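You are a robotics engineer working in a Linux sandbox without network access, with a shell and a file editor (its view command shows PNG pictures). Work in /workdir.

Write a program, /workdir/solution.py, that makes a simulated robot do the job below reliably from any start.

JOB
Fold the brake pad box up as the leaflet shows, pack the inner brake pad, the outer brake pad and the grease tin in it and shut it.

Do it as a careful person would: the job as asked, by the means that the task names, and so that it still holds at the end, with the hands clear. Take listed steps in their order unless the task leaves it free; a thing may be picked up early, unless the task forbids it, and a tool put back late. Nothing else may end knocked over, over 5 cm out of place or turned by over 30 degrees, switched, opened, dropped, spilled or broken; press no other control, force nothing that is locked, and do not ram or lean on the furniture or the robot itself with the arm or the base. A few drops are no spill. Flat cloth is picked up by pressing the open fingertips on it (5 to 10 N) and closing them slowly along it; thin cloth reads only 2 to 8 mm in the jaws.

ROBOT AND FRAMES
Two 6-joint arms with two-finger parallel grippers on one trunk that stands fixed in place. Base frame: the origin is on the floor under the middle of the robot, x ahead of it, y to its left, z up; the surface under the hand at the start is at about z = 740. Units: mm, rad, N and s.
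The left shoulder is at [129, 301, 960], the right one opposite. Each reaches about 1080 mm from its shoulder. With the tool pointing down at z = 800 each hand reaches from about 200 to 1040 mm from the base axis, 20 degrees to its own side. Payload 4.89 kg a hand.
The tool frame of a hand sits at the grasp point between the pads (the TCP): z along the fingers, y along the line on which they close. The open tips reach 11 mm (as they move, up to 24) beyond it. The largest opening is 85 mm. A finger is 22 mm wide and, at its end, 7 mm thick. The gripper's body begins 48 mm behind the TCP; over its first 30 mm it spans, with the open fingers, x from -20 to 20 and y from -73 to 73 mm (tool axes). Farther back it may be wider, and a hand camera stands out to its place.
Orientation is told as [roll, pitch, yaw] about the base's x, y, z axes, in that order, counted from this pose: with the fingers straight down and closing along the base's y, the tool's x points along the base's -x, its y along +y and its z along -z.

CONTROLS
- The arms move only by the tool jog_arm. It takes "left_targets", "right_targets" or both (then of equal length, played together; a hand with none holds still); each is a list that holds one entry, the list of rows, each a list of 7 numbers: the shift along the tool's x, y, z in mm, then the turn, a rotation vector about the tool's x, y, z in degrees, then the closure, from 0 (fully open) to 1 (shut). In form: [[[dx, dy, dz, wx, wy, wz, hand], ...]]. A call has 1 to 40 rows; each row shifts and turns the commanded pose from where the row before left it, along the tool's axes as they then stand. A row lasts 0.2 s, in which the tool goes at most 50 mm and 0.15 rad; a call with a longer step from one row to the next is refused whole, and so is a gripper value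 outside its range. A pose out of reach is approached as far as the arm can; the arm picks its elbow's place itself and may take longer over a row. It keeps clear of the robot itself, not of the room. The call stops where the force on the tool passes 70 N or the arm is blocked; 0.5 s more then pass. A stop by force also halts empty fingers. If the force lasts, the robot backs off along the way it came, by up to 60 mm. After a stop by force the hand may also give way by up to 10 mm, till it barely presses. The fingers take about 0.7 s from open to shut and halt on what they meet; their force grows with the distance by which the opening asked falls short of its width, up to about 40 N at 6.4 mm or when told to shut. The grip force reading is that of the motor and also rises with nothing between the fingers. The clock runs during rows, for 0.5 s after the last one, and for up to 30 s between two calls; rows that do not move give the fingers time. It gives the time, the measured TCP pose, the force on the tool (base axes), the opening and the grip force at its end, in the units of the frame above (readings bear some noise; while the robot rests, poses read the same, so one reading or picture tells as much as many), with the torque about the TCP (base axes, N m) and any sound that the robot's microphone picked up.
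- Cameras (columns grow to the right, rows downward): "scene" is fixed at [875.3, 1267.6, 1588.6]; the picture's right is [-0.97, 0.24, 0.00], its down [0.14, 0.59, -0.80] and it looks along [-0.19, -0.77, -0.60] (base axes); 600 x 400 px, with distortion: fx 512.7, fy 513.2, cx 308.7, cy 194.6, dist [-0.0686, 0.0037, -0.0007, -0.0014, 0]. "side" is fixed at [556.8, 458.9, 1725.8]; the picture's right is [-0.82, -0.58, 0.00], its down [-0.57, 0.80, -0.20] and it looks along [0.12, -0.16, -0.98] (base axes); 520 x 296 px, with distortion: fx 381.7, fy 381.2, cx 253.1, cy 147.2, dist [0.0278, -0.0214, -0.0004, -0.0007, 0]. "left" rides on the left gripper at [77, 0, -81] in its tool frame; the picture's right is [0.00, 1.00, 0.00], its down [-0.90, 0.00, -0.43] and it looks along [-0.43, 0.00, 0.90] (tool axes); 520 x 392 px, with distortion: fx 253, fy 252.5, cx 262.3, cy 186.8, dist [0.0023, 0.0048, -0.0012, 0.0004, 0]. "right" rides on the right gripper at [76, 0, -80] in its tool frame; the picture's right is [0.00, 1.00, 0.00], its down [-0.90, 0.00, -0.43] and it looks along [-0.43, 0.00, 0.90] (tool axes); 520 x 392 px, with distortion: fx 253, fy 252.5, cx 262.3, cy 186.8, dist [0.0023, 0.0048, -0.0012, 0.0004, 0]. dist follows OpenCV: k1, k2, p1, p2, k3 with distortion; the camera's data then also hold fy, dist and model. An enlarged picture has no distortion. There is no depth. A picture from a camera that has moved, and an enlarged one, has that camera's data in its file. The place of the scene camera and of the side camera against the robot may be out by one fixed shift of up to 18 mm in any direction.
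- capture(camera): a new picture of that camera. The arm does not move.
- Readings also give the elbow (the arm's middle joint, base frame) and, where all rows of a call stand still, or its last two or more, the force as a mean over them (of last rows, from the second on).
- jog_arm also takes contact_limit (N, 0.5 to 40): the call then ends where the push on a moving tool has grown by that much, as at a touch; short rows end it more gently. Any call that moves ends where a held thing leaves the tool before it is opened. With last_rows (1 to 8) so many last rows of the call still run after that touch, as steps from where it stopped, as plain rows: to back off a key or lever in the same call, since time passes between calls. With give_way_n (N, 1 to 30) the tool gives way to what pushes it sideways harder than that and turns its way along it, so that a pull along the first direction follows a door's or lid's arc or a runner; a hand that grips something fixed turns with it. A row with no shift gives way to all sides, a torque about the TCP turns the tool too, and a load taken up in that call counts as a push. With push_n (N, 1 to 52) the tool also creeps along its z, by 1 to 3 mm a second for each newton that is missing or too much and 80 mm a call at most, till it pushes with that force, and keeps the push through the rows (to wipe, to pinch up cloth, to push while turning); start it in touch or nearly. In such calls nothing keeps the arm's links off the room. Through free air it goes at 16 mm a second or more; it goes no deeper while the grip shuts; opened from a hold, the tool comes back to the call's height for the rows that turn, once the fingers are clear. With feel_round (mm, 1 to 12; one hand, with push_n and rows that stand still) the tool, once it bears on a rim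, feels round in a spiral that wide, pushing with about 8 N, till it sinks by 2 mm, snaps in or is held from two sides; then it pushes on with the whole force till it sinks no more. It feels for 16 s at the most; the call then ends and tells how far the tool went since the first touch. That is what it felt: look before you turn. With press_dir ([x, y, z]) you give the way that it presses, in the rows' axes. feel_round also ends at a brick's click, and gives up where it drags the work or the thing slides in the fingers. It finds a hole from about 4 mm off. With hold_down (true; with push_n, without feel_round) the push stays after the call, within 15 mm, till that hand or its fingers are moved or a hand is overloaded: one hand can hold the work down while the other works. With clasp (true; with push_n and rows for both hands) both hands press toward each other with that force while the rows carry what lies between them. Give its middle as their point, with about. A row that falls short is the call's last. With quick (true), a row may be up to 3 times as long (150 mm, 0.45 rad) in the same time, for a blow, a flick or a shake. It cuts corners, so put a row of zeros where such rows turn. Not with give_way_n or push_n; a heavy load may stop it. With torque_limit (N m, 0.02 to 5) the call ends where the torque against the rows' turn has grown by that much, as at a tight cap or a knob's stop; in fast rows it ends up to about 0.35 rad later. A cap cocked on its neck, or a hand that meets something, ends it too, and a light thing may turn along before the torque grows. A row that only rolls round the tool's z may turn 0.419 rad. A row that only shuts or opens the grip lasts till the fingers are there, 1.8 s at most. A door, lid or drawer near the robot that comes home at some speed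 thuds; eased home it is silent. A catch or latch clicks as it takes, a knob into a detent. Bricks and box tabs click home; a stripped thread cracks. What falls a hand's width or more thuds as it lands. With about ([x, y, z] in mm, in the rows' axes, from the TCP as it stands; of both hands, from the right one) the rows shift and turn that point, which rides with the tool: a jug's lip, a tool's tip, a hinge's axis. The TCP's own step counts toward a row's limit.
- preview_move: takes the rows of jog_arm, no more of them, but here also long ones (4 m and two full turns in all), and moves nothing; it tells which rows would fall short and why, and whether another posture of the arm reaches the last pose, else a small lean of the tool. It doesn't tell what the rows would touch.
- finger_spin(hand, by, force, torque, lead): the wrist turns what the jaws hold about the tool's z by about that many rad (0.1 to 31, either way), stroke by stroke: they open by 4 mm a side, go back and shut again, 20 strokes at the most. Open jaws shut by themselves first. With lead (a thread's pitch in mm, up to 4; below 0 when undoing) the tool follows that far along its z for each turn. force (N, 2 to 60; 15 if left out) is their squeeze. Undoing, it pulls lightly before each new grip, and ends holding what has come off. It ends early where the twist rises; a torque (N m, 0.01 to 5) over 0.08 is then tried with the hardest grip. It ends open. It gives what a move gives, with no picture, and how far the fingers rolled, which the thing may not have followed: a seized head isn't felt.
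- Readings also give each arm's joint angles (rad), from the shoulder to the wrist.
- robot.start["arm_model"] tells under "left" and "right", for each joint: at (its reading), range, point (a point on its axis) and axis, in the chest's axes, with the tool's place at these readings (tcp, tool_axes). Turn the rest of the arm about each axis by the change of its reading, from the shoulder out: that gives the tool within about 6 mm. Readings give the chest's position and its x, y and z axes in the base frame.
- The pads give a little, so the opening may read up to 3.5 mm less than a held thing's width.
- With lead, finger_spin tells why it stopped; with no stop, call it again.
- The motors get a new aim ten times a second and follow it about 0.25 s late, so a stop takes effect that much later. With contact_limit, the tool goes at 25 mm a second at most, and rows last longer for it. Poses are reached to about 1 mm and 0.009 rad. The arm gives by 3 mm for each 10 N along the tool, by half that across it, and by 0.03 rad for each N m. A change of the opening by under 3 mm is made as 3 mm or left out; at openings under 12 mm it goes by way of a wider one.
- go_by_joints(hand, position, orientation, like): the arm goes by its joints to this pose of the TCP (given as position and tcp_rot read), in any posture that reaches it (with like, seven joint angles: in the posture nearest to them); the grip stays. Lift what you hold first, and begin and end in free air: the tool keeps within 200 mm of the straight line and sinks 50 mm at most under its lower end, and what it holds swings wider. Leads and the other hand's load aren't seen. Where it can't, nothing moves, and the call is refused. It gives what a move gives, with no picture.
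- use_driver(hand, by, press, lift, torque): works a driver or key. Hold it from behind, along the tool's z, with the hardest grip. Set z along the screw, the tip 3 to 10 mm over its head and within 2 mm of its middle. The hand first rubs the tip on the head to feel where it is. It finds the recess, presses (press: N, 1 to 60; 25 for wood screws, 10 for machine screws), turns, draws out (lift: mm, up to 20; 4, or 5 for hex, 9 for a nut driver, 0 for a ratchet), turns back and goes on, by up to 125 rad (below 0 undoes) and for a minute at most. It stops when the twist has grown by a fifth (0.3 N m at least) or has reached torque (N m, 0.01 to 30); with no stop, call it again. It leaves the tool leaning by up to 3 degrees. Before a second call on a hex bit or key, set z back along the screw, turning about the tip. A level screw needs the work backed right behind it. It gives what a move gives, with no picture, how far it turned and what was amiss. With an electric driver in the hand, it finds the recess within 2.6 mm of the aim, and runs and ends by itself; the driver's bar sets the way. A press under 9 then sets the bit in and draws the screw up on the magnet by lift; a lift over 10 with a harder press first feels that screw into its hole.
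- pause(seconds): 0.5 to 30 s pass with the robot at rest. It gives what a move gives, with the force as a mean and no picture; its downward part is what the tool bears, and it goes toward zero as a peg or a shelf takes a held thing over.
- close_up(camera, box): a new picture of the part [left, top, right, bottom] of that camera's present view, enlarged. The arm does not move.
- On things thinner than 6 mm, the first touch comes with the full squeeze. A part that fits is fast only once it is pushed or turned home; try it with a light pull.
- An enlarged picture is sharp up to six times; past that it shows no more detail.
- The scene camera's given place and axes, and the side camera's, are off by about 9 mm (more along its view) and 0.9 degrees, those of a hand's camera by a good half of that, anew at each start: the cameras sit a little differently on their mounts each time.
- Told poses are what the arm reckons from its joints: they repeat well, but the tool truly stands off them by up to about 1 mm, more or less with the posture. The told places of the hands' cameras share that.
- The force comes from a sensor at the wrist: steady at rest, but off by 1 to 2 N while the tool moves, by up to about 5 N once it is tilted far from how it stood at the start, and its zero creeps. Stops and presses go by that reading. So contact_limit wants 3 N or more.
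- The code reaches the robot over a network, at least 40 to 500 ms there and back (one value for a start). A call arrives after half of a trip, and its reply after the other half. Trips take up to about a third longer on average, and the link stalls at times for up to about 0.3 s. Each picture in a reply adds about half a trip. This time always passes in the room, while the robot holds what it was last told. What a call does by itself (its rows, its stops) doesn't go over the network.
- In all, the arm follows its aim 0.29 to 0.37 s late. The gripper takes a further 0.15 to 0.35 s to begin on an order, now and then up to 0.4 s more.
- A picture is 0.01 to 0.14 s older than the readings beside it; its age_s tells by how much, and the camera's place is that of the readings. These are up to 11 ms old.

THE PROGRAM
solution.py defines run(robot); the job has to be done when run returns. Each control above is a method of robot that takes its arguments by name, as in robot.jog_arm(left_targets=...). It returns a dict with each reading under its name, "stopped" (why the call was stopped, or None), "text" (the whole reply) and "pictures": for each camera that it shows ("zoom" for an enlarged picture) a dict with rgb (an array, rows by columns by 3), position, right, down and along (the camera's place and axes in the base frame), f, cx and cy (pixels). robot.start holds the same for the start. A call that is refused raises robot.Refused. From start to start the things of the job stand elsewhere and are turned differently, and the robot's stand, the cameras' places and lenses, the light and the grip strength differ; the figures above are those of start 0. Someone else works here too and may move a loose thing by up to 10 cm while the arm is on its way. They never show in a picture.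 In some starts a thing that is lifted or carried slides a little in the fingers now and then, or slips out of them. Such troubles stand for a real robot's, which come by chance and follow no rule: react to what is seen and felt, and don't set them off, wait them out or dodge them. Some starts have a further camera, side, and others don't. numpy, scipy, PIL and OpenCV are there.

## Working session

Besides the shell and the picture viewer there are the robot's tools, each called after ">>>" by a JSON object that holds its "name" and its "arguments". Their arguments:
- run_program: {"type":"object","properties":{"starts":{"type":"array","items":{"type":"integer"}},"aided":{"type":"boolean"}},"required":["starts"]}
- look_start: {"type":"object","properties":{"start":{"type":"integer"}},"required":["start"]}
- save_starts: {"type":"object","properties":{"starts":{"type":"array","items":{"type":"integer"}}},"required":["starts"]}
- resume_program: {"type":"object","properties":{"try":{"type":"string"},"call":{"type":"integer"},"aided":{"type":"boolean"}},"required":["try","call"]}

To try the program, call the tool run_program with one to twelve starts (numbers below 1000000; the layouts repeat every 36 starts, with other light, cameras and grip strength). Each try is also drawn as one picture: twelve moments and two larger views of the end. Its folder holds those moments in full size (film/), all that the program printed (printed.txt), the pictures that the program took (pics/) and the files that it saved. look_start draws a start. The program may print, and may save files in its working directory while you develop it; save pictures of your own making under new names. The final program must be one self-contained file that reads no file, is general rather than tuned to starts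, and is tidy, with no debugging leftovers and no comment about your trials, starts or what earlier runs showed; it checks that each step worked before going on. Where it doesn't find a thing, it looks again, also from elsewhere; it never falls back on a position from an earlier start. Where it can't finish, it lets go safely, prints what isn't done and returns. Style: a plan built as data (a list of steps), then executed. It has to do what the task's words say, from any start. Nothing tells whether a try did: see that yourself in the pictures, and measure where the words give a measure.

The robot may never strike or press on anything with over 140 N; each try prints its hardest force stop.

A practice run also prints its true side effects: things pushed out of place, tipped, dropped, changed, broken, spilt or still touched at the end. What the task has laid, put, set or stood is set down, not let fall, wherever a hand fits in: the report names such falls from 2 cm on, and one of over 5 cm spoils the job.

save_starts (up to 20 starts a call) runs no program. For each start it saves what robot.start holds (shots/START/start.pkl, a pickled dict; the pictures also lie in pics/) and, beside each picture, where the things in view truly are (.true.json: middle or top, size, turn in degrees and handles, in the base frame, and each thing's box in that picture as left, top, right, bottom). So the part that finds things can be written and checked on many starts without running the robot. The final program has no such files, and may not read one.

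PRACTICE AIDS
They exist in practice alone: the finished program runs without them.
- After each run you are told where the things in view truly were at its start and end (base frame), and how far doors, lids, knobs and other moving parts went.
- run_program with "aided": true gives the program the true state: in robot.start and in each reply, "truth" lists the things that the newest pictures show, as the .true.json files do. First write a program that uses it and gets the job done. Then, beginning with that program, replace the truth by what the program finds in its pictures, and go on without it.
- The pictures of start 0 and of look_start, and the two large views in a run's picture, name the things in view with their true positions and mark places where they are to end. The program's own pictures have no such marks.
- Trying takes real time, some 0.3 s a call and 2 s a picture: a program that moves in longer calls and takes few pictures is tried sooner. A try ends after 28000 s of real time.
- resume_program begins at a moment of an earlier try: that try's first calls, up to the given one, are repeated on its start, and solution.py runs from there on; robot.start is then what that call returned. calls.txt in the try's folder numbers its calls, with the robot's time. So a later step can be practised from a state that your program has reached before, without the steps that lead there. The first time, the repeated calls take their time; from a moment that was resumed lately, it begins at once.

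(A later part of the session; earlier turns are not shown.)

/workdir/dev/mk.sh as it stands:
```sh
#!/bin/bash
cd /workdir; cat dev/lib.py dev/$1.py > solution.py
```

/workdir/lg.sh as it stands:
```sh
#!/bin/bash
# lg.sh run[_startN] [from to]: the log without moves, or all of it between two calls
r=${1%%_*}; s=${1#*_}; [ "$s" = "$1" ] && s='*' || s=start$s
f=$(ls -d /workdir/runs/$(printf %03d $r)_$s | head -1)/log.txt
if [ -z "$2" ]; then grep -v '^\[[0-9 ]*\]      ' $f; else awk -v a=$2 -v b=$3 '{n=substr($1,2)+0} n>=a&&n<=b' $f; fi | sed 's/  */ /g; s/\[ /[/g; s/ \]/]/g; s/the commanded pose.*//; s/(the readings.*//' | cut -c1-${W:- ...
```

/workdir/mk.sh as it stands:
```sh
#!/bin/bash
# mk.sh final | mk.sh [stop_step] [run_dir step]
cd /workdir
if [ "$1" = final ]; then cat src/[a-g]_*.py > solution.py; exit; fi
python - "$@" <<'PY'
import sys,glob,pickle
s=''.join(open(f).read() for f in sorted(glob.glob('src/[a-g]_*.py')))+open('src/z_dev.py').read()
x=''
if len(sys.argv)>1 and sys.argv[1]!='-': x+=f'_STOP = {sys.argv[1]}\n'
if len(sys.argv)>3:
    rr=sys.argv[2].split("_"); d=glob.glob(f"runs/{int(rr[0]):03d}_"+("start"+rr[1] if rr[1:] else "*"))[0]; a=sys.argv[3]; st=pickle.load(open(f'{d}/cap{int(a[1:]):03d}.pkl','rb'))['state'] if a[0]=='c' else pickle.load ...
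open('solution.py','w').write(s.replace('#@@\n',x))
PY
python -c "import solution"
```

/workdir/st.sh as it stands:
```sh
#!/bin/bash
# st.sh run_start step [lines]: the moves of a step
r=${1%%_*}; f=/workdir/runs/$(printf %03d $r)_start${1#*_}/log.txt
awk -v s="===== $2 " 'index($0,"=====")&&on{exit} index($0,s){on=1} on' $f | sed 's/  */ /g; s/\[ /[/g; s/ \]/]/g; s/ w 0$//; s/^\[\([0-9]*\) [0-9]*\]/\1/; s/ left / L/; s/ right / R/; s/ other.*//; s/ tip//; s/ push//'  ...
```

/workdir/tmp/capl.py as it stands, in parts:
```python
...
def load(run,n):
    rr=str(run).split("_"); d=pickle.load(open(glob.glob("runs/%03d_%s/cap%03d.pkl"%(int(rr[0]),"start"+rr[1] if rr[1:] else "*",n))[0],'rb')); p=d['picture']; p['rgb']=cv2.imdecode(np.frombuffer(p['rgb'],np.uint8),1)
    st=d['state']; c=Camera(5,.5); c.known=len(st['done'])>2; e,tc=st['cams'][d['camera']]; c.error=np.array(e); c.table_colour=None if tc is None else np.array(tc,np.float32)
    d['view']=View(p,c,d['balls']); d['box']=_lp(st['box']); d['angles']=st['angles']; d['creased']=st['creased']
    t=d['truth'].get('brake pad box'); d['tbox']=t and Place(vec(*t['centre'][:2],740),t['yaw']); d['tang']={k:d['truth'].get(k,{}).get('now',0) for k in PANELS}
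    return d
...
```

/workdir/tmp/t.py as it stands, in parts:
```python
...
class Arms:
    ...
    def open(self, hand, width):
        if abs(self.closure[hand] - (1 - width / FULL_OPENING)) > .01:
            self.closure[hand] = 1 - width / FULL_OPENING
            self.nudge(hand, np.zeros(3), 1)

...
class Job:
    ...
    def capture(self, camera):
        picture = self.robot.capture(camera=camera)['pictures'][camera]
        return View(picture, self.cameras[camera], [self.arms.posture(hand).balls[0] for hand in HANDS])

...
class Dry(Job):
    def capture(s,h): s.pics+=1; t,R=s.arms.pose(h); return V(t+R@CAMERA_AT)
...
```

View /workdir/tmp/v.png

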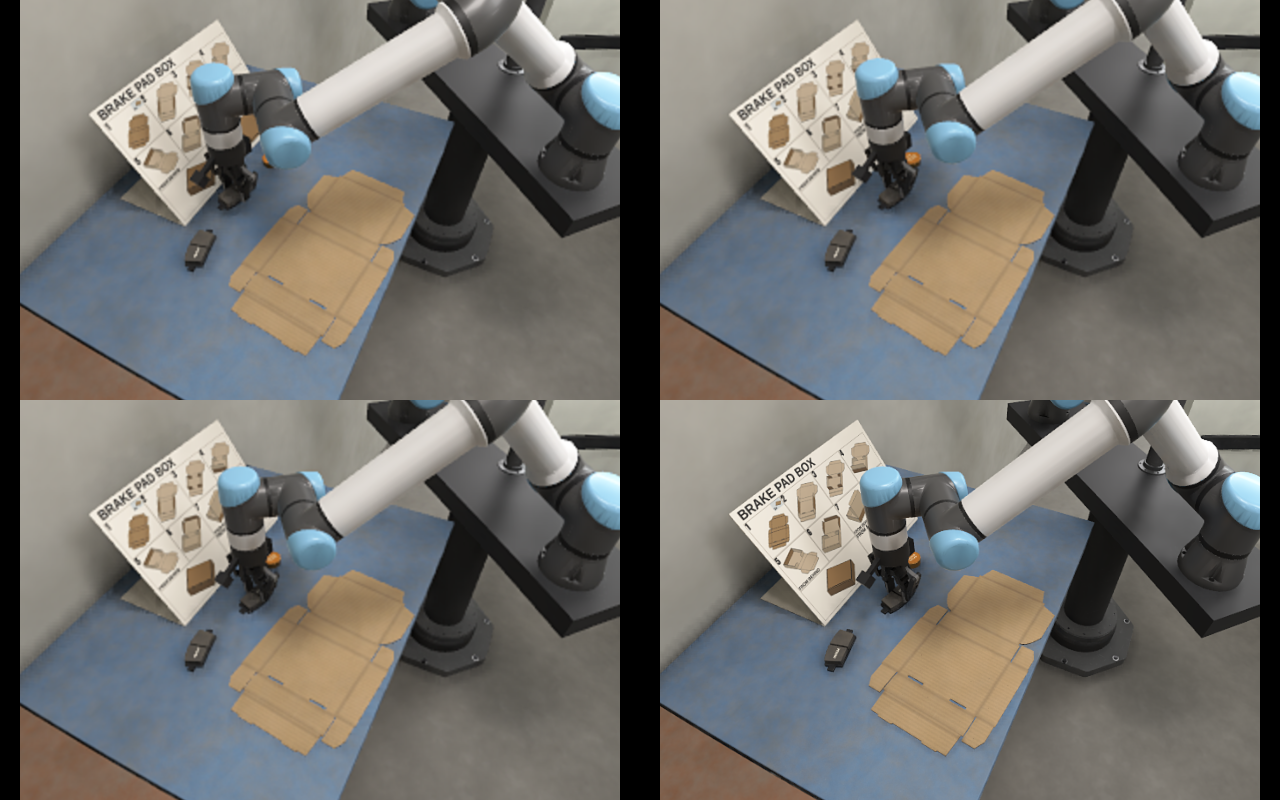

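```bash
cd /workdir; cat exp.sh; cat > solution.py <<'E'
def run(robot):
    s=robot.start
    print(s['left_position'], s['left_grip_width'], s['left_contact_force'], s['left_ft_torque'])
    r=robot.capture(camera='left')
    print([t for t in r['truth'] if 'outer' in t['name']])
E
```

```text
#!/bin/bash
# exp.sh run step < code defining exp(j)
cd /workdir; ./mk.sh - $1 $2; cat - >> solution.py; printf '\ndef _run(robot):\n    exp(Job(robot))\n' >> solution.py; python -c "import solution"
```

>>> {"name": "resume_program", "arguments": {"try": "103_start73", "call": 18, "aided": true}}

```text
start 73: the program ran to its end; ended at 35 s after 1 calls; force stops 0; side effects: pad box pad is still touched; picture: runs/104_start73/film.png
truly, at the start (base frame, mm): brake pad box middle [713.0, 437.0, 741.0], turned 129.0 degrees; inner brake pad middle [930.0, 314.0, 749.0], turned -122.0 degrees; brake pad box inside top [712.0, 436.0, 743.0], turned 129.0 degrees; outer brake pad middle [779.0, 231.0, 749.0], turned 35.0 degrees; grease tin middle [715.0, 106.0, 749.0], turned 31.0 degrees; box leaflet middle [871.0, 25.0, 873.0], turned -135.0 degrees; brake pad box left lid wing middle [630.0, 238.0, 741.0], turned to 0.0 degrees (shut 90.0, open 0.0); brake pad box right lid wing middle [501.0, 399.0, 741.0], turned to 0.0 degrees (shut 90.0, open 0.0); brake pad box right back ear middle [568.0, 465.0, 741.0], turned to 0.0 degrees (shut 90.0, open 0.0); brake pad box lid flap middle [501.0, 266.0, 741.0], turned to 0.0 degrees (shut 90.0, open 0.0); brake pad box right side middle [643.0, 525.0, 741.0], turned to 0.0 degrees (shut 90.0, open 0.0); brake pad box lid middle [568.0, 320.0, 741.0], turned to 0.0 degrees (shut 90.0, open 0.0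); brake pad box left back ear middle [710.0, 289.0, 741.0], turned to 0.0 degrees (shut 90.0, open 0.0); brake pad box back wall middle [639.0, 377.0, 741.0], turned to -0.0 degrees (shut 90.0, open 0.0)
truly, at the end (base frame, mm): brake pad box middle [713.0, 437.0, 741.0], turned 129.0 degrees; inner brake pad middle [930.0, 314.0, 749.0], turned -122.0 degrees; brake pad box inside top [712.0, 436.0, 743.0], turned 129.0 degrees; outer brake pad middle [826.0, 215.0, 749.0], turned 35.0 degrees; grease tin middle [715.0, 106.0, 749.0], turned 31.0 degrees; brake pad box left back ear middle [710.0, 289.0, 741.0], turned to 0.0 degrees (shut 90.0, open 0.0); brake pad box left side middle [784.0, 348.0, 741.0], turned to 0.0 degrees (shut 90.0, open 0.0); box leaflet middle [871.0, 25.0, 873.0], turned -135.0 degrees; brake pad box left lid wing middle [630.0, 238.0, 741.0], turned to 0.0 degrees (shut 90.0, open 0.0); brake pad box left front ear middle [860.0, 410.0, 741.0], turned to -0.0 degrees (shut 90.0, open 0.0); brake pad box back wall middle [639.0, 377.0, 741.0], turned to -0.0 degrees (shut 90.0, open 0.0); brake pad box lid middle [568.0, 320.0, 741.0], turned to 0.0 degrees (shut 90.0, open 0.0); brake pad box front wall middle [788.0, 497.0, 741.0], turned to -0.0 degrees (shut 90.0, open 0.0); brake pad box wall top middle [807.0, 512.0, 741.0], turned to -0.0 degrees (shut 90.0, open 0.0); brake pad box inner wall middle [827.0, 527.0, 741.0], turned to 0.0 degrees (shut 90.0, open 0.0); brake pad box lid flap middle [501.0, 266.0, 741.0], turned to 0.0 degrees (shut 90.0, open 0.0)
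truly, parts that move: brake pad box left lid wing turns from 90 (shut) to 0 (open) degrees: 0 at the start, 0 to 0 on the way, 0 at the end; brake pad box right lid wing turns from 90 (shut) to 0 (open) degrees: 0 at the start, 0 to 0 on the way, 0 at the end; brake pad box right back ear turns from 90 (shut) to 0 (open) degrees: 0 at the start, 0 to 0 on the way, 0 at the end; brake pad box lid flap turns from 90 (shut) to 0 (open) degrees: 0 at the start, 0 to 0 on the way, 0 at the end; brake pad box right side turns from 90 (shut) to 0 (open) degrees: 0 at the start, 0 to 0 on the way, 0 at the end; brake pad box lid turns from 90 (shut) to 0 (open) degrees: 0 at the start, 0 to 0 on the way, 0 at the end; brake pad box left back ear turns from 90 (shut) to 0 (open) degrees: 0 at the start, 0 to 0 on the way, 0 at the end; brake pad box back wall turns from 90 (shut) to 0 (open) degrees: -0 at the start, -0 to -0 on the way, -0 at the end
[824.2, 214.1, 776.5] 40.8 [0.1, -0.1, 0.3] [0.03, -0.02, 0.03]
[{'name': 'outer brake pad', 'centre': [826.0, 215.0, 749.0], 'size': [108.0, 45.0, 18.0], 'yaw': 35.0, 'tilt': 0, 'foot_top_z': [740.0, 758.0]}]
```

```bash
cd /workdir; cat src/d_folds.py; ./st.sh 103_69 5 40 | cut -c1-200
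```

```text
# ---------------------------------------------------------------- how each fold is made
# A fold is a list of actions in the box frame. One hand works, the other holds the box down.

NO_PUSH = np.zeros(3)
Move = namedtuple('Move', 'tip R step push', defaults=(8, NO_PUSH))   # push: force put on the card there
Feel = namedtuple('Feel', 'push along')     # settle on that force; the touch tells where the card is
Press = namedtuple('Press', 'push low high seconds')    # settle on that force at a height within these
Brace = namedtuple('Brace', 'push')         # the holding hand's force from here on
Sweep = namedtuple('Sweep', 'moves limit')  # moves that give up if something jams
Lift = namedtuple('Lift', 'moves stages rest out')      # grip an edge and rise, till it stays on the finger
Shove = namedtuple('Shove', 'end')          # push the inner wall's foot forward till the tip is at this y
Seat = namedtuple('Seat', 'moves')          # repeat till the tabs are heard to click home
Dwell = namedtuple('Dwell', 'seconds')
Fold = namedtuple('Fold', 'facings actions spots stages')


def either_way(out):
    return [tool(out), tool(-out)]


def raise_edge(hinge, out, length, R, forces=((36, 20), (52, 10)), checks=(36,), top=52, clear=6, angle=0):
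    """Lift a panel that lies flat, or nearly, by pressing a finger's side on its free edge and swinging up.

    forces are pairs of an angle and the force along the panel there; checks are the angles
    at which the edge has to be felt on the finger still.
    """
    def beside(reach, z):
        return hinge + out * (reach + FINGER) + z * Z

    def swung(t):
        push = -np.interp(t, *zip(*forces)) * (cos(t) * out + sin(t) * Z) - 3 * Z
        return Move(beside(length * cos(t), length * (sin(t) - sin(angle))), R, 4, push)
    edge, squeeze, start = length * cos(angle), -forces[0][1] * out - 4 * Z, Move(beside(length + clear, 12), R)
    first = [start, Move(beside(length + clear, 3), R, 5), Move(beside(length + clear, 0), R, 1.5, -4 * Z),
             Feel(-4 * Z, Z), Move(beside(length + clear, .8), R), Move(beside(edge, .8), R, 4),
             Move(beside(edge, 0), R, 1.5, -8 * Z), Feel(-8 * Z, Z),
             Move(beside(edge, 0), R, 2, squeeze), Feel(squeeze, None)]
    swing = np.arange(angle, top + 1, 2)
    *stages, rest = ([swung(t) for t in part] for part in np.split(swing, np.searchsorted(swing, checks, 'right')))
    away = Move(beside(length + 8, length * sin(top) - 4), R)
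    return [start, Brace(5 * out - 45 * Z), Lift(first, stages, rest + [Dwell(1.5), away], out)]


def push_over(hinge, out, length, R, end, radius):
    """Push a panel that stands off the table on to the angle end."""
    def behind(t):
        if t < 90:
            reach, z = length * cos(t) + 1.5 * sin(t), max(2, (radius + 1.5) * sin(t) - (90 - t) / 4)
        else:
            reach, z = radius * cos(t) + 1.5 * sin(t), 1.5 + radius * sin(t) - 1.5 * cos(t)
        return Move(hinge + out * (reach + FINGER) + z * Z, R, 6)
    return [Move(hinge + out * (length + 8 + FINGER) + 3 * Z, R)] + [behind(t) for t in range(10, end + 1, 5)]


def side_fold(s):
    """Card springs back, so the side is creased far past upright."""
    hinge, out = 91.5 * s * X, s * X

    def actions(R, angles):
        lift = raise_edge(hinge, out, 43, R) if angles[SIDE_NAME[s] + 'side'] < 7 else []
        press = -23 * Z - 5 * out
        return lift + push_over(hinge, out, 43, R, 150, 33) + [
            Move(hinge - 20 * out + 13 * Z, R, 3, press), Press(press, 6, 20, 6),
            Move(hinge - 19 * out + 20 * Z, R), Move(hinge + 2 * out + 36 * Z, R), Move(hinge + 25 * out + 45 * Z, R)]
    return Fold(either_way(out), actions, [(-s * x, y) for x in (40, 20) for y in (0, -35, 35)],
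                [{SIDE_NAME[s] + 'side': t} for t in (90, 160)])


def ear_fold(s):
    """Swing in both ears of a side, then stand the side upright again."""
    def actions(R, angles):
        done = [Move(vec(s * 130, 0, 62), R), Brace(-30 * Z)]
        for e, ear in ((-1, 'front ear'), (1, 'back ear')):
            def behind(t, z=None):
                ahead, back = e * cos(t) * Y - s * sin(t) * X, e * sin(t) * Y + s * cos(t) * X
                z = np.interp(t, (50, 95), (7, 24)) if z is None else z
                offset = 35 * ahead + (1.5 + FINGER * abs(cos(t)) + 10 * abs(sin(t))) * back
                return Move(vec(s * 91.5, e * 70.7, z) + offset, R, 12)
            if angles[SIDE_NAME[s] + ear] < 70:
                done += [behind(-85, 62), behind(-85), Sweep([behind(t) for t in range(-80, 161, 10)], 12),
                         Dwell(1.5), behind(135), behind(110), behind(110, 62)]
        return done + [Move(vec(s * x, 0, z), R, step) for x, z, step in (
            (126, 62, 20), (126, 28, 12), (108, 28, 8), (101, 28, 2), (101, 28, 2), (120, 28, 4), (120, 62, 12))]
    return Fold(either_way(s * X), actions, [(-s * x, y) for x in (40, 20) for y in (0, -25, 25)], [{}])


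def front_fold():
    """Roll the wall top and the inner wall over the ears and seat the tabs in their slots."""
    def roll(R):
        """The finger bears down close behind the top, so that both of its creases give."""
        up = [Move(vec(0, y, z), R, 3) for y, z in ((-182, 1), (-173, 1), (-167, 8), (-161, 14), (-151, 24), (-136, 38),
                                                    (-121, 50), (-106, 59), (-89, 63), (-73, 62), (-61, 57))]
        down = [Move(vec(0, y, z), R, 3, -force * Z) for y, z, force in (
            (-56, 50, 5), (-50, 42, 12), (-45, 37, 6), (-40, 31, 4), (-35, 23, 3), (-32, 15, 2), (-32, 4.5, 0))]
        return [Move(vec(0, -183, 30), R), Move(vec(0, -183, 5), R)] + up + down

    def roll_again(R):
        """Creases that have been folded once are soft: a leant finger's corner draws the wall along."""
        over = [Move(vec(0, y + FINGER * cos(lean), z + FINGER * sin(lean)), tool(R[:, 0], -Y, lean), 3)
                for y, z, lean in ((-95, 33, 28), (-95, 44, 28), (-86, 46, 28), (-77, 46.5, 28), (-67, 44.5, 28),
                                   (-61, 40, 24), (-56, 36, 16), (-51, 30, 8), (-46, 22, 0), (-43, 14, 0), (-43, 4.5, 0))]
        return [Move(vec(0, -150, 30), R), Brace(-30 * Z), Sweep(push_over(-74 * Y, -Y, 47, R, 90, 38)[1:] + over, 30)]

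    def actions(R, angles):
        bent = angles['front wall'] + angles['wall top'] + angles['inner wall']
        done = raise_edge(-117 * Y, -Y, 47, R, ((8, 17), (28, 7)), (20, 56), 56) if bent < 12 else []
        done += roll(R) if bent < 75 else roll_again(R)
        stroke = [Move(vec(0, y, z), R, 1.5, vec(0, -ahead, up)) for y, z, ahead, up in (
            (-50, 9, 12, 6), (-52, 15, 12, 5), (-54.4, 16.6, 19, 3), (-54.7, 15.5, 24, -12), (-54.7, 9.3, 24, -14))]
        return done + [Brace(10 * Y - 48 * Z), Shove(-47), Seat(stroke + [Dwell(.5)]),
                       Move(vec(0, -48, 9), R, 3), Brace(-30 * Z), Move(vec(0, -44, 60), R),
                       Move(vec(0, -70, 58), R), Move(vec(0, -70, 46), R, 3, -22 * Z), Press(-22 * Z, 43, 49.5, 2),
                       Move(vec(0, -70, 62), R, 4)]
    return Fold(either_way(-Y), actions, [(x, 40) for x in (0, -20, 20, -40, 40)], [{}])


def wing_fold(s):
    """Crease the wing flat, then ease it back to just past upright so that it slips inside the side."""
    hinge, out = vec(87 * s, 200, 0), s * X

    def actions(R, angles):
        lift = raise_edge(hinge, out, 34.7, R) if angles[SIDE_NAME[s] + 'wing'] < 7 else []
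        return lift + push_over(hinge, out, 34.7, R, 150, 25.5) + [
            Move(hinge - 20 * out + 14 * Z, R, 3), Move(hinge - 20 * out + 6.5 * Z, R, 3, -14 * Z),
            Press(-14 * Z, 5, 12, 6)] + [Move(hinge + x * out + z * Z, R, step) for x, z, step in (
                (-20, 14, 8), (0, 30, 8), (20, 46, 8), (-30, 46, 15), (-30, 25, 8), (-16, 25, 3), (-16, 25, 3),
                (-28, 25, 4), (-28, 50, 12))]
    return Fold(either_way(out), actions, [(-s * x, y) for x in (40, 20) for y in (190, 160, 220)],
                [{SIDE_NAME[s] + 'wing': t} for t in (90, 170)])


def flap_fold():
    """The flap is left springy: its press on the front wall is what keeps the lid shut."""
    def actions(R, angles):
        lift = raise_edge(255 * Y, Y, 34.5, R) if angles['flap'] < 7 else []
        return lift + push_over(255 * Y, Y, 34.5, R, 115, 26) + [Move(vec(0, 305, 32), R, 10)]
    return Fold(either_way(Y), actions, [(x, y) for x in (0, -30, 30) for y in (150, 175)], [{'flap': 110}])


def lid_lift():
    """Crease the lid on the back wall, which opens a gap under it."""
    def actions(R, angles):
        lift = raise_edge(117 * Y, Y, 139.5, R, ((2, 11), (22, 8)), (21,), 58, 26, np.clip(angles['lid'], 0, 12))
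        return lift + [Move(vec(0, 300, 115), R, 12)]
    return Fold(either_way(Y), actions, [(x, -30) for x in (0, -35, 35)], [{'lid': 56}])


def lid_root(wall):
    return vec(0, 74 + 43 * cos(wall), 1.5 + 43 * sin(wall))


def on_lid(wall, lid, radius, offset=1.5):
    """The point outside the lid at this distance from its crease."""
    t = wall + lid
    return lid_root(wall) + radius * vec(0, cos(t), sin(t)) + offset * vec(0, sin(t), -cos(t))


def back_fold():
    """A leant finger slips under the lid's side edge and swings it up with the back wall."""
    def actions(R, angles):
        s, gap = np.sign(R[0, 0]), max(angles['lid'] + 2 * angles['back wall'], 15)

        def corner(x, y, z, step=5):
            return Move(vec(s * x, y, max(z, 13.5)) + FINGER * R[:, 0], R, step)

        def under(wall, lid, depth):
            t = wall + lid
            _, y, z = on_lid(wall, lid, radius, 1.5 + 13 * sin(t) + max(depth * 1.43 * cos(t), 4 * cos(t)))
            return corner(87 - depth, y, z)
        radius = np.clip(19 / np.tan(np.radians(min(gap, 30))), 40, 80)
        y = 130 + radius
        return [corner(108, y, 45), Brace(-25 * Z), corner(104, y, 13.5), corner(79, y, 13.5)] + [
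            under(*k) for k in ((5, 25, 9), (12, 27, 10), (22, 30, 11), (34, 33, 12), (46, 36, 13), (57, 38, 14),
                                (66, 40, 14))] + [Dwell(5)] + [
            under(*k, 14) for k in ((55, 34), (42, 28), (30, 24))] + [corner(125, 165, 50, 10)]
    return Fold([tool(s * X, s * X, 35) for s in (-1, 1)], actions, [(x, -35) for x in (0, -35, 35)],
                [{'back wall': wall, 'lid': 40} for wall in (30, 68)])


def lid_finger(wall, lid, radius, lean):
    R = tool(Y, Y, lean)
    return Move(on_lid(wall, lid, radius) + FINGER * R[:, 0], R, 4)


def flap_finger(y, z, lean=9):
    R = tool(-Y, -Y, lean)
    return Move(vec(0, y, z) + FINGER * R[:, 0], R, 8)


# Shutting: one finger swings the lid over while the other backs the box, then both tuck the flap in.
# The finger starts high on the lid, so that the gripper's body stays above the flap.
LID_WAIT = Move(vec(0, 255, 72), tool(Y, Y, 12))
LID_SWING = [lid_finger(60, 40, 70, 20)._replace(step=5)] + [lid_finger(*k) for k in (
    (64, 39, 48, 25), (70, 35, 30, 25), (78, 33, 30, 25), (88, 34, 31, 25),
    (89, 36, 50, 24), (90, 42, 64, 22), (90, 55, 68, 20), (90, 66, 70, 18))]
LID_TUCK = [lid_finger(90, lid, 70 + (lid - 66) / 7, 18)
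            for lid in (66, 66, 66, 66, 66, 66, 66, 66, 67, 68.5, 70, 71.5, 73, 75, 77, 79, 80.5, 81, 81)]
FLAP_TUCK = [flap_finger(*k) for k in (
    (-84, 80), (-81, 76), (-79, 71.5), (-76.5, 67), (-73.5, 62.5), (-70, 58.5), (-66, 55), (-63, 52), (-61.5, 50),
    (-61, 49), (-61, 49), (-61, 49), (-61, 49), (-61, 49), (-61, 49), (-61, 49), (-62.5, 49), (-70, 49.5), (-90, 52))]
FLAP_WAIT = flap_finger(-118, 62)
BACKSTOP = [flap_finger(-98, 28, 26), flap_finger(-77, 26, 26)]
FLAP_REACH = [flap_finger(-102, 30, 26), flap_finger(-104, 80), flap_finger(-90, 82)]
LID_PRESS = [lid_finger(90, 86, 74, 14), lid_finger(90, 88.7, 75, 12)]
120 ===== 5 fold in the Lears
122 L11 [34.3 1.2 59.8] aim [33.2 -0. 60.5] [-0.3 0.1 -0.2]
123 L3 [33.3 -0.2 60.7] aim [33.2 -0. 60.5] [-0.4 -0.2 -0.4]
124 L7 [33.1 0.1 11.1] aim [33.2 -0. 10.5] [0.4 0.3 -0.1]
125 L4 [33.3 0. 3.6] aim [33.2 -0. 2.5] [-0.1 -0.3 -2.4]
126 L2 [33.3 0. 2.8] aim [33.2 -0. -3.6] [-2. -2.2 -14.1]
128 see share 0.99 moved 1.1 box [633.7 150.6] 123.9 err [0.7 -0.] -0.1 | ls=97/95 lfe=-44/-44 lbe=-44/-44 rs=97/95 rfe=-44/-44 rbe=-44/-44
129 R26 [-130.6 -0.5 107.6] aim [-130. -0. 107.] [-0.4 -0.1 -0.7]
130 R3 [-130.1 -0.5 106.8] aim [-130. -0. 107.] [-0.8 -0.7 -0.9]
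131 R6 [-130.1 0.1 62.1] aim [-130. -0. 62.] [0.5 0.2 0.1]
132 L3 [33.6 0.5 2.6] aim [36. 3.7 -11.2] [2.8 3.7 -28.4]
133 L1 [33.6 0.6 2.6] aim [35.1 2.2 -11.2] [-0.8 -0.8 -30.3]
134 R11 [-127.5 -61.5 17.9] aim [-127.4 -61.4 7.] [0.1 -6. -21.1]
135 TROUBLE stopped in row 5 (right hand): the force on the tool changed by as muc ['<lambda>', 'crease', 'perform', 'go', 'play']
135 why ["stopped in row 5 (right hand): the force on the tool changed by as much as was asked; the commanded pose now lies on the row's line, as far 
135 Lat [614.7 178.2 743.3] local [33.5 0.3 3.3] z [0.13, -0.18, -0.98] roll [-41.] slack [271.] [2.1 0.6 -4.9]
135 Rat [771. 85. 757.9] local [-131. -77.5 17.9] z [0.0, -0.01, -1.0] roll [-97.] slack [95.] [-0.6 0.5 -1.7]
136 R7 [-129.8 -77.5 83.] aim [-131. -77.5 85.] [1.1 0.1 0.7]
137 L8 [33.6 0.2 83.8] aim [33.5 0.2 85.] [0.3 0.2 0.5]
140 see share 0.98 moved 0.1 box [633.6 150.6] 123.9 err [0.7 -0.] -0.1 | ls=94/95 lfe=-43/-44 lbe=-44/-44 rs=97/95 rfe=-44/-44 rbe=-44/-44
142 L11 [34. 0.8 59.1] aim [33.2 -0. 60.5] [0.1 0. -0.1]
143 L3 [33.1 -0.1 61.] aim [33.2 -0. 60.5] [0.2 -0.1 0.]
144 L7 [32.9 -0.6 10.8] aim [33.2 -0. 10.5] [-0. -0.2 -0.5]
145 L4 [33. -0.5 3.7] aim [33.2 -0. 2.5] [-0.1 -0.1 -2.8]
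146 L2 [32.9 -0.6 3.] aim [33.2 -0. -3.4] [-2.5 -2.4 -16.4]
148 see share 0.99 moved 0.4 box [633.9 150.5] 123.8 err [0.5 -0.2] -0.2 | ls=94/95 lfe=-43/-44 lbe=-44/-44 rs=97/95 rfe=-44/-44 rbe=-44/-44
149 R26 [-129.3 1.1 107.] aim [-130. -0. 107.] [0.6 0.1 0.4]
150 R3 [-130. -0.3 106.4] aim [-130. -0. 107.] [0.7 0.3 0.2]
151 R6 [-130.3 -0.2 61.5] aim [-130. -0. 62.] [-0.2 0.5 -0.1]
152 L3 [32.9 -0.6 2.8] aim [35.7 3. -10.6] [2.5 3.9 -28.4]
153 L1 [32.9 -0.6 2.8] aim [35. 1.5 -10.5] [1.2 -2.2 -29.6]
154 L1 [32.9 -0.6 2.8] aim [34.6 2.6 -10.9] [0.3 1. -31.3]
155 R11 [-127. -61.6 6.8] aim [-127.4 -61.4 7.] [0.1 0.4 0.4]
156 R25 [-64.4 -43.5 23.9] aim [-65.2 -43. 24.] [-0.6 0.7 0.1]
158 R26 [-127.8 61.3 6.1] aim [-127.4 61.4 7.] [0.2 0.1 -0.1]
159 R25 [-65.1 43.4 23.2] aim [-65.2 43. 24.] [-0.4 -0.2 -0.1]
161 R33 [-120.5 -0.5 61.1] aim [-120. -0. 62.] [-0.2 0.5 1.]
163 L4 [32.1 -1.6 3.4] aim [31.4 -1.4 2.6] [-1.7 -1.5 -4.1]
164 L5 [32.2 -1.8 62.7] aim [31.4 -1.4 62.6] [0. 0.6 0.5]
166 see share 1.00 moved 2.4 box [635.6 149.] 123.8 err [-0.6 0.9] -0.2 | ls=94/92 lfe=91/88 lbe=86/86 rs=97/95 rfe=-44/-44 rbe=-44/-44
```

```bash
cd /workdir; ./lg.sh 103_69 | cut -c1-200 | head -60; python - <<'E'
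import pickle,glob,numpy as np
for f in sorted(glob.glob('runs/103_start69/cap*.pkl')):
    d=pickle.load(open(f,'rb'))
    n=int(f[-7:-4])
    if n>170: break
    print(n,d['camera'],{k[:5]:(d['truth'][k]['centre'][:2], k in d['fresh'], np.round(d['state']['things'].get(k,[[0,0]])[0][:2]).tolist()) for k in ('inner brake pad','outer brake pad','grease tin') if k in d['truth']})
E
```

```text
[0 0] ===== 0 find the blank and the parts
[4 0] table Place(origin=array([809.5, 179.8, 740.]), yaw=44.5) leaflet Place(origin=array([917.7, 80.2, 740.]), yaw=223.5) {'inner brake pad': Place(origin=array([1061.5, 347.8, 740.]), yaw=100.0), '
[4 0] ===== 1 slide the blank within reach
[4 0] work_place Place(origin=array([597.5, 199.8, 740.]), yaw=np.float64(124.43920693773958)) cpu 5.5
[4 0] slide ['left'] 15 [677.5 219.8] 124 -> [581.5 195.8] 124
[18 42] see share 1.00 moved 33.4 box [622. 219.5] 125.6 err [7.5 -4.2] -0.4 | 
[18 42] work_place Place(origin=array([622. , 159.5, 740.]), yaw=np.float64(125.56383046991039)) cpu 4.6
[18 42] slide ['left'] 15 [622. 219.5] 126 -> [622. 147.5] 126
[32 80] see share 1.00 moved 16.2 box [627.7 173.] 124.8 err [8.1 -4.] -0.2 | 
[32 80] work_place Place(origin=array([627.7, 153. , 740.]), yaw=np.float64(124.76162435279353)) cpu 3.8
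[32 80] slide ['left'] 15 [627.7 173.] 125 -> [627.7 149.] 125
[45 113] see share 1.00 moved 6.2 box [630. 158.2] 124.5 err [7.8 -3.1] -0.5 | 
[45 113] work_place Place(origin=array([630. , 158.2, 740.]), yaw=np.float64(124.54230256751926)) cpu 0.1
[45 113] ===== 2 learn how the hands' cameras sit
[59 147] see share 1.00 moved 17.1 box [632.4 141.4] 124.5 err [-7.3 4.6] -0.5 | 
[59 147] cams {'left': array([4.3, 1.5, 17.1, -0.3, 0.4, -0.]), 'right': array([-2.3, 6.5, 5.9, -0.1, -0. , -0.3])} box [631.7 149.3] 124.7 err [-0.4 0.7] -0.3 | 
[59 147] ===== 3 fold up the left side
[67 168] see share 1.00 moved 1.0 box [631.5 150.1] 124.8 err [0.4 0.4] -0.2 | 
[89 235] see share 0.98 moved 2.6 box [632.1 149.1] 123.9 err [-0.8 0.4] -0.1 | ls=97/95 lfe=-44/-44? lbe=-44/-44
[89 235] ===== 4 fold up the right side
[98 255] see share 0.99 moved 1.0 box [632.4 148.2] 124.0 err [-1.7 0.7] -0.0 | ls=97/95 lfe=-44/-44 lbe=-44/-44
[120 312] see share 0.98 moved 2.7 box [632.9 150.6] 124.0 err [1.1 0.6] 0.0 | ls=97/95 lfe=-44/-44 lbe=-44/-44 rs=97/95 rfe=-44/-44? rbe=-44/-44
[120 312] ===== 5 fold in the left ears
[128 329] see share 0.99 moved 1.1 box [633.7 150.6] 123.9 err [0.7 -0.] -0.1 | ls=97/95 lfe=-44/-44 lbe=-44/-44 rs=97/95 rfe=-44/-44 rbe=-44/-44
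[135 346] TROUBLE stopped in row 5 (right hand): the force on the tool changed by as muc ['<lambda>', 'crease', 'perform', 'go', 'play']
[135 346] why ["stopped in row 5 (right hand): the force on the tool changed by as much as was asked; 
[135 346] left at [614.7 178.2 743.3] local [33.5 0.3 3.3] z [0.13, -0.18, -0.98] roll [-41.] slack [271.] push [2.1 0.6 -4.9]
[135 346] right at [771. 85. 757.9] local [-131. -77.5 17.9] z [0.0, -0.01, -1.0] roll [-97.] slack [95.] push [-0.6 0.5 -1.7]
[140 357] see share 0.98 moved 0.1 box [633.6 150.6] 123.9 err [0.7 -0.] -0.1 | ls=94/95 lfe=-43/-44 lbe=-44/-44 rs=97/95 rfe=-44/-44 rbe=-44/-44
[148 376] see share 0.99 moved 0.4 box [633.9 150.5] 123.8 err [0.5 -0.2] -0.2 | ls=94/95 lfe=-43/-44 lbe=-44/-44 rs=97/95 rfe=-44/-44 rbe=-44/-44
[166 437] see share 1.00 moved 2.4 box [635.6 149.] 123.8 err [-0.6 0.9] -0.2 | ls=94/92 lfe=91/88 lbe=86/86 rs=97/95 rfe=-44/-44 rbe=-44/-44
[166 437] ===== 6 fold in the right ears
[175 459] see share 0.97 moved 0.6 box [636. 149.4] 123.8 err [-0.5 0.3] -0.2 | ls=94/92 lfe=91/88 lbe=86/86 rs=97/95 rfe=-44/-44 rbe=-44/-44
[193 516] see share 0.99 moved 2.2 box [637.5 150.9] 123.9 err [0.2 0.5] -0.1 | ls=94/92 lfe=91/87 lbe=86/86 rs=95/92 rfe=87/86 rbe=87/87
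[193 516] ===== 7 fold up the front wall and roll it over the ears
[200 532] see share 0.98 moved 1.6 box [637.9 149.5] 123.8 err [-1.2 1.] -0.2 | ls=94/92 lfe=91/87 lbe=86/86 rs=95/92 rfe=87/86 rbe=87/87
[227 601] SOUND heard: click, click
[239 628] see share 1.00 moved 2.7 box [638.8 151.8] 123.9 err [0.5 1.1] -0.1 | fw=90/89? wt=90/90 iw=90/89? ls=94/92 lfe=91/90 lbe=86/86 rs=95/91 rfe=87/90? rbe=87/86
[239 628] ===== 8 fold the lid's left wing
[247 646] see share 0.96 moved 0.8 box [639.4 152.1] 123.9 err [0.4 0.4] -0.1 | fw=90/89? wt=90/90? iw=90/89 ls=94/92 lfe=91/90? lbe=86/86 rs=95/91 rfe=87/90 rbe=87/86
[270 712] see share 1.00 moved 6.0 box [641.1 147.6] 123.2 err [-2.1 1.3] -0.8 | fw=90/89 wt=90/90 iw=90/89 ls=94/92 lfe=91/90 lbe=86/86 lw=97/95? rs=95/91 rfe=87/90 rbe=87/86
[270 712] ===== 9 fold the lid's right wing
[278 730] see share 0.99 moved 1.0 box [640.9 148.1] 123.4 err [-1.5 1.1] -0.6 | fw=90/89? wt=90/90? iw=90/89 ls=94/92 lfe=91/90 lbe=86/86 lw=97/95 rs=95/91 rfe=87/90? rbe=87/86
[306 796] see share 0.96 moved 5.7 box [641.8 152.6] 123.9 err [0.6 -0.2] -0.1 | fw=90/89 wt=90/90 iw=90/89 ls=94/92 lfe=91/90 lbe=86/86 lw=97/95 rs=95/91 rfe=87/90? rbe=87/86 rw=100/95?
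[306 796] ===== 10 fold the lid's flap
[314 814] see share 0.97 moved 1.0 box [641.2 151.9] 123.9 err [0.4 0.7] -0.1 | fw=90/89? wt=90/90 iw=90/89 ls=94/92 lfe=91/90? lbe=86/86 lw=97/95 rs=95/91 rfe=87/90? rbe=87/86 rw=100/95
[334 861] see share 1.00 moved 4.4 box [644.6 149.1] 123.9 err [-2.7 1.2] -0.1 | fw=90/89? wt=90/90 iw=90/89 flap=52/51 ls=94/92 lfe=91/90? lbe=86/86 lw=97/95 rs=95/91 rfe=87/90? rbe=87/86 rw=100/95
[334 861] ===== 11 crease the lid
[341 874] see share 0.97 moved 3.0 box [644. 151.9] 123.9 err [-0.1 0.1] -0.1 | fw=90/89 wt=90/90 iw=90/89 flap=52/51? ls=94/92 lfe=91/90 lbe=86/86 lw=97/95? rs=95/91 rfe=87/90 rbe=87/86 rw=100/95?
[363 924] see share 1.00 moved 3.6 box [646.6 149.4] 123.9 err [-1.6 0.4] -0.1 | fw=90/89? wt=90/90 iw=90/89 lid=20/20 flap=52/51 ls=94/92 lfe=91/90? lbe=86/86 lw=97/95 rs=95/91 rfe=87/90? rbe=87/86 r
[363 924] ===== 12 raise the back wall
[370 939] see share 0.98 moved 2.5 box [646.8 151.8] 123.9 err [0.2 -1.1] -0.1 | fw=90/89 wt=90/90 iw=90/89 lid=20/20 flap=52/51? ls=94/92 lfe=91/90 lbe=86/86 lw=97/95? rs=95/91 rfe=87/90 rbe=87/86 rw
[385 985] see share 1.00 moved 2.5 box [648.2 150.1] 123.8 err [-1.4 -0.5] -0.2 | fw=90/89? wt=90/90 iw=90/89 bw=26/30 lid=28/23 flap=52/51 ls=94/91 lfe=91/90? lbe=86/87 lw=97/95 rs=95/91 rfe=87/90? r
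[385 985] ===== 13 make sure of room for shutting
[385 985] ===== 14 pack the inner brake pad
[387 990] sight_thing [1072.5 362.8 740.] 99.0 score 0.86 from [1073.5 362.8 740.] 100.0
[388 990] label ('inner brake pad', np.float32(0.5680369))
[388 990] thing inner brake pad [1072.5 362.8 740.] 99.0 err [-0.5 -1.2] 0.0
[388 990] slide ['left'] 9 [1072.5 362.8] 99 -> [967.5 407.8] 99
[399 1017] sight_thing [969.5 407.8 740.] 101.0 score 0.88 from [970.5 407.8 740.] 100.0
1 scene {'inner': ([1073.0, 364.0], True, [0, 0]), 'outer': ([893.0, 171.0], True, [0, 0]), 'greas': ([773.0, 56.0], True, [0, 0])}
2 right {'inner': ([1073.0, 364.0], True, [0, 0]), 'outer': ([893.0, 171.0], True, [0, 0]), 'greas': ([773.0, 56.0], True, [0, 0])}
3 left {'inner': ([1073.0, 364.0], True, [0, 0]), 'outer': ([893.0, 171.0], True, [0, 0]), 'greas': ([773.0, 56.0], True, [0, 0])}
4 side {'inner': ([1073.0, 364.0], True, [0, 0]), 'outer': ([893.0, 171.0], True, [0, 0]), 'greas': ([773.0, 56.0], True, [0, 0])}
18 right {'inner': ([1073.0, 364.0], True, [1062.0, 348.0]), 'outer': ([893.0, 171.0], True, [882.0, 153.0]), 'greas': ([773.0, 56.0], True, [759.0, 33.0])}
32 right {'inner': ([1073.0, 364.0], True, [1062.0, 348.0]), 'outer': ([893.0, 171.0], True, [882.0, 153.0]), 'greas': ([773.0, 56.0], True, [759.0, 33.0])}
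45 right {'inner': ([1073.0, 364.0], True, [1062.0, 348.0]), 'outer': ([893.0, 171.0], True, [882.0, 153.0]), 'greas': ([773.0, 56.0], True, [759.0, 33.0])}
48 left {'inner': ([1073.0, 364.0], True, [1062.0, 348.0]), 'outer': ([893.0, 171.0], True, [882.0, 153.0]), 'greas': ([773.0, 56.0], True, [759.0, 33.0])}
50 left {'inner': ([1073.0, 364.0], True, [1062.0, 348.0]), 'outer': ([893.0, 171.0], True, [882.0, 153.0]), 'greas': ([773.0, 56.0], True, [759.0, 33.0])}
52 left {'inner': ([1073.0, 364.0], True, [1062.0, 348.0]), 'outer': ([893.0, 171.0], True, [882.0, 153.0]), 'greas': ([773.0, 56.0], True, [759.0, 33.0])}
55 right {'inner': ([1073.0, 364.0], True, [1062.0, 348.0]), 'outer': ([893.0, 171.0], True, [882.0, 153.0]), 'greas': ([773.0, 56.0], True, [759.0, 33.0])}
57 right {'inner': ([1073.0, 364.0], True, [1062.0, 348.0]), 'outer': ([893.0, 171.0], True, [882.0, 153.0]), 'greas': ([773.0, 56.0], True, [759.0, 33.0])}
59 right {'inner': ([1073.0, 364.0], True, [1062.0, 348.0]), 'outer': ([893.0, 171.0], True, [882.0, 153.0]), 'greas': ([773.0, 56.0], True, [759.0, 33.0])}
67 right {'inner': ([1073.0, 364.0], True, [1062.0, 348.0]), 'outer': ([893.0, 171.0], True, [882.0, 153.0]), 'greas': ([773.0, 56.0], True, [759.0, 33.0])}
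89 left {'inner': ([1073.0, 364.0], True, [1062.0, 348.0]), 'outer': ([893.0, 171.0], True, [882.0, 153.0]), 'greas': ([773.0, 56.0], True, [759.0, 33.0])}
98 left {'inner': ([1073.0, 364.0], True, [1062.0, 348.0]), 'outer': ([893.0, 171.0], True, [882.0, 153.0]), 'greas': ([773.0, 56.0], True, [759.0, 33.0])}
120 right {'inner': ([1073.0, 364.0], True, [1062.0, 348.0]), 'outer': ([893.0, 171.0], True, [882.0, 153.0]), 'greas': ([773.0, 56.0], True, [759.0, 33.0])}
128 right {'inner': ([1073.0, 364.0], True, [1062.0, 348.0]), 'outer': ([893.0, 171.0], True, [882.0, 153.0]), 'greas': ([773.0, 56.0], True, [759.0, 33.0])}
140 right {'inner': ([1073.0, 364.0], True, [1062.0, 348.0]), 'outer': ([893.0, 171.0], True, [882.0, 153.0]), 'greas': ([788.0, 63.0], True, [759.0, 33.0])}
148 right {'inner': ([1073.0, 364.0], True, [1062.0, 348.0]), 'outer': ([893.0, 171.0], True, [882.0, 153.0]), 'greas': ([788.0, 63.0], True, [759.0, 33.0])}
166 left {'inner': ([1073.0, 364.0], True, [1062.0, 348.0]), 'outer': ([893.0, 171.0], True, [882.0, 153.0]), 'greas': ([795.0, 61.0], True, [759.0, 33.0])}
```

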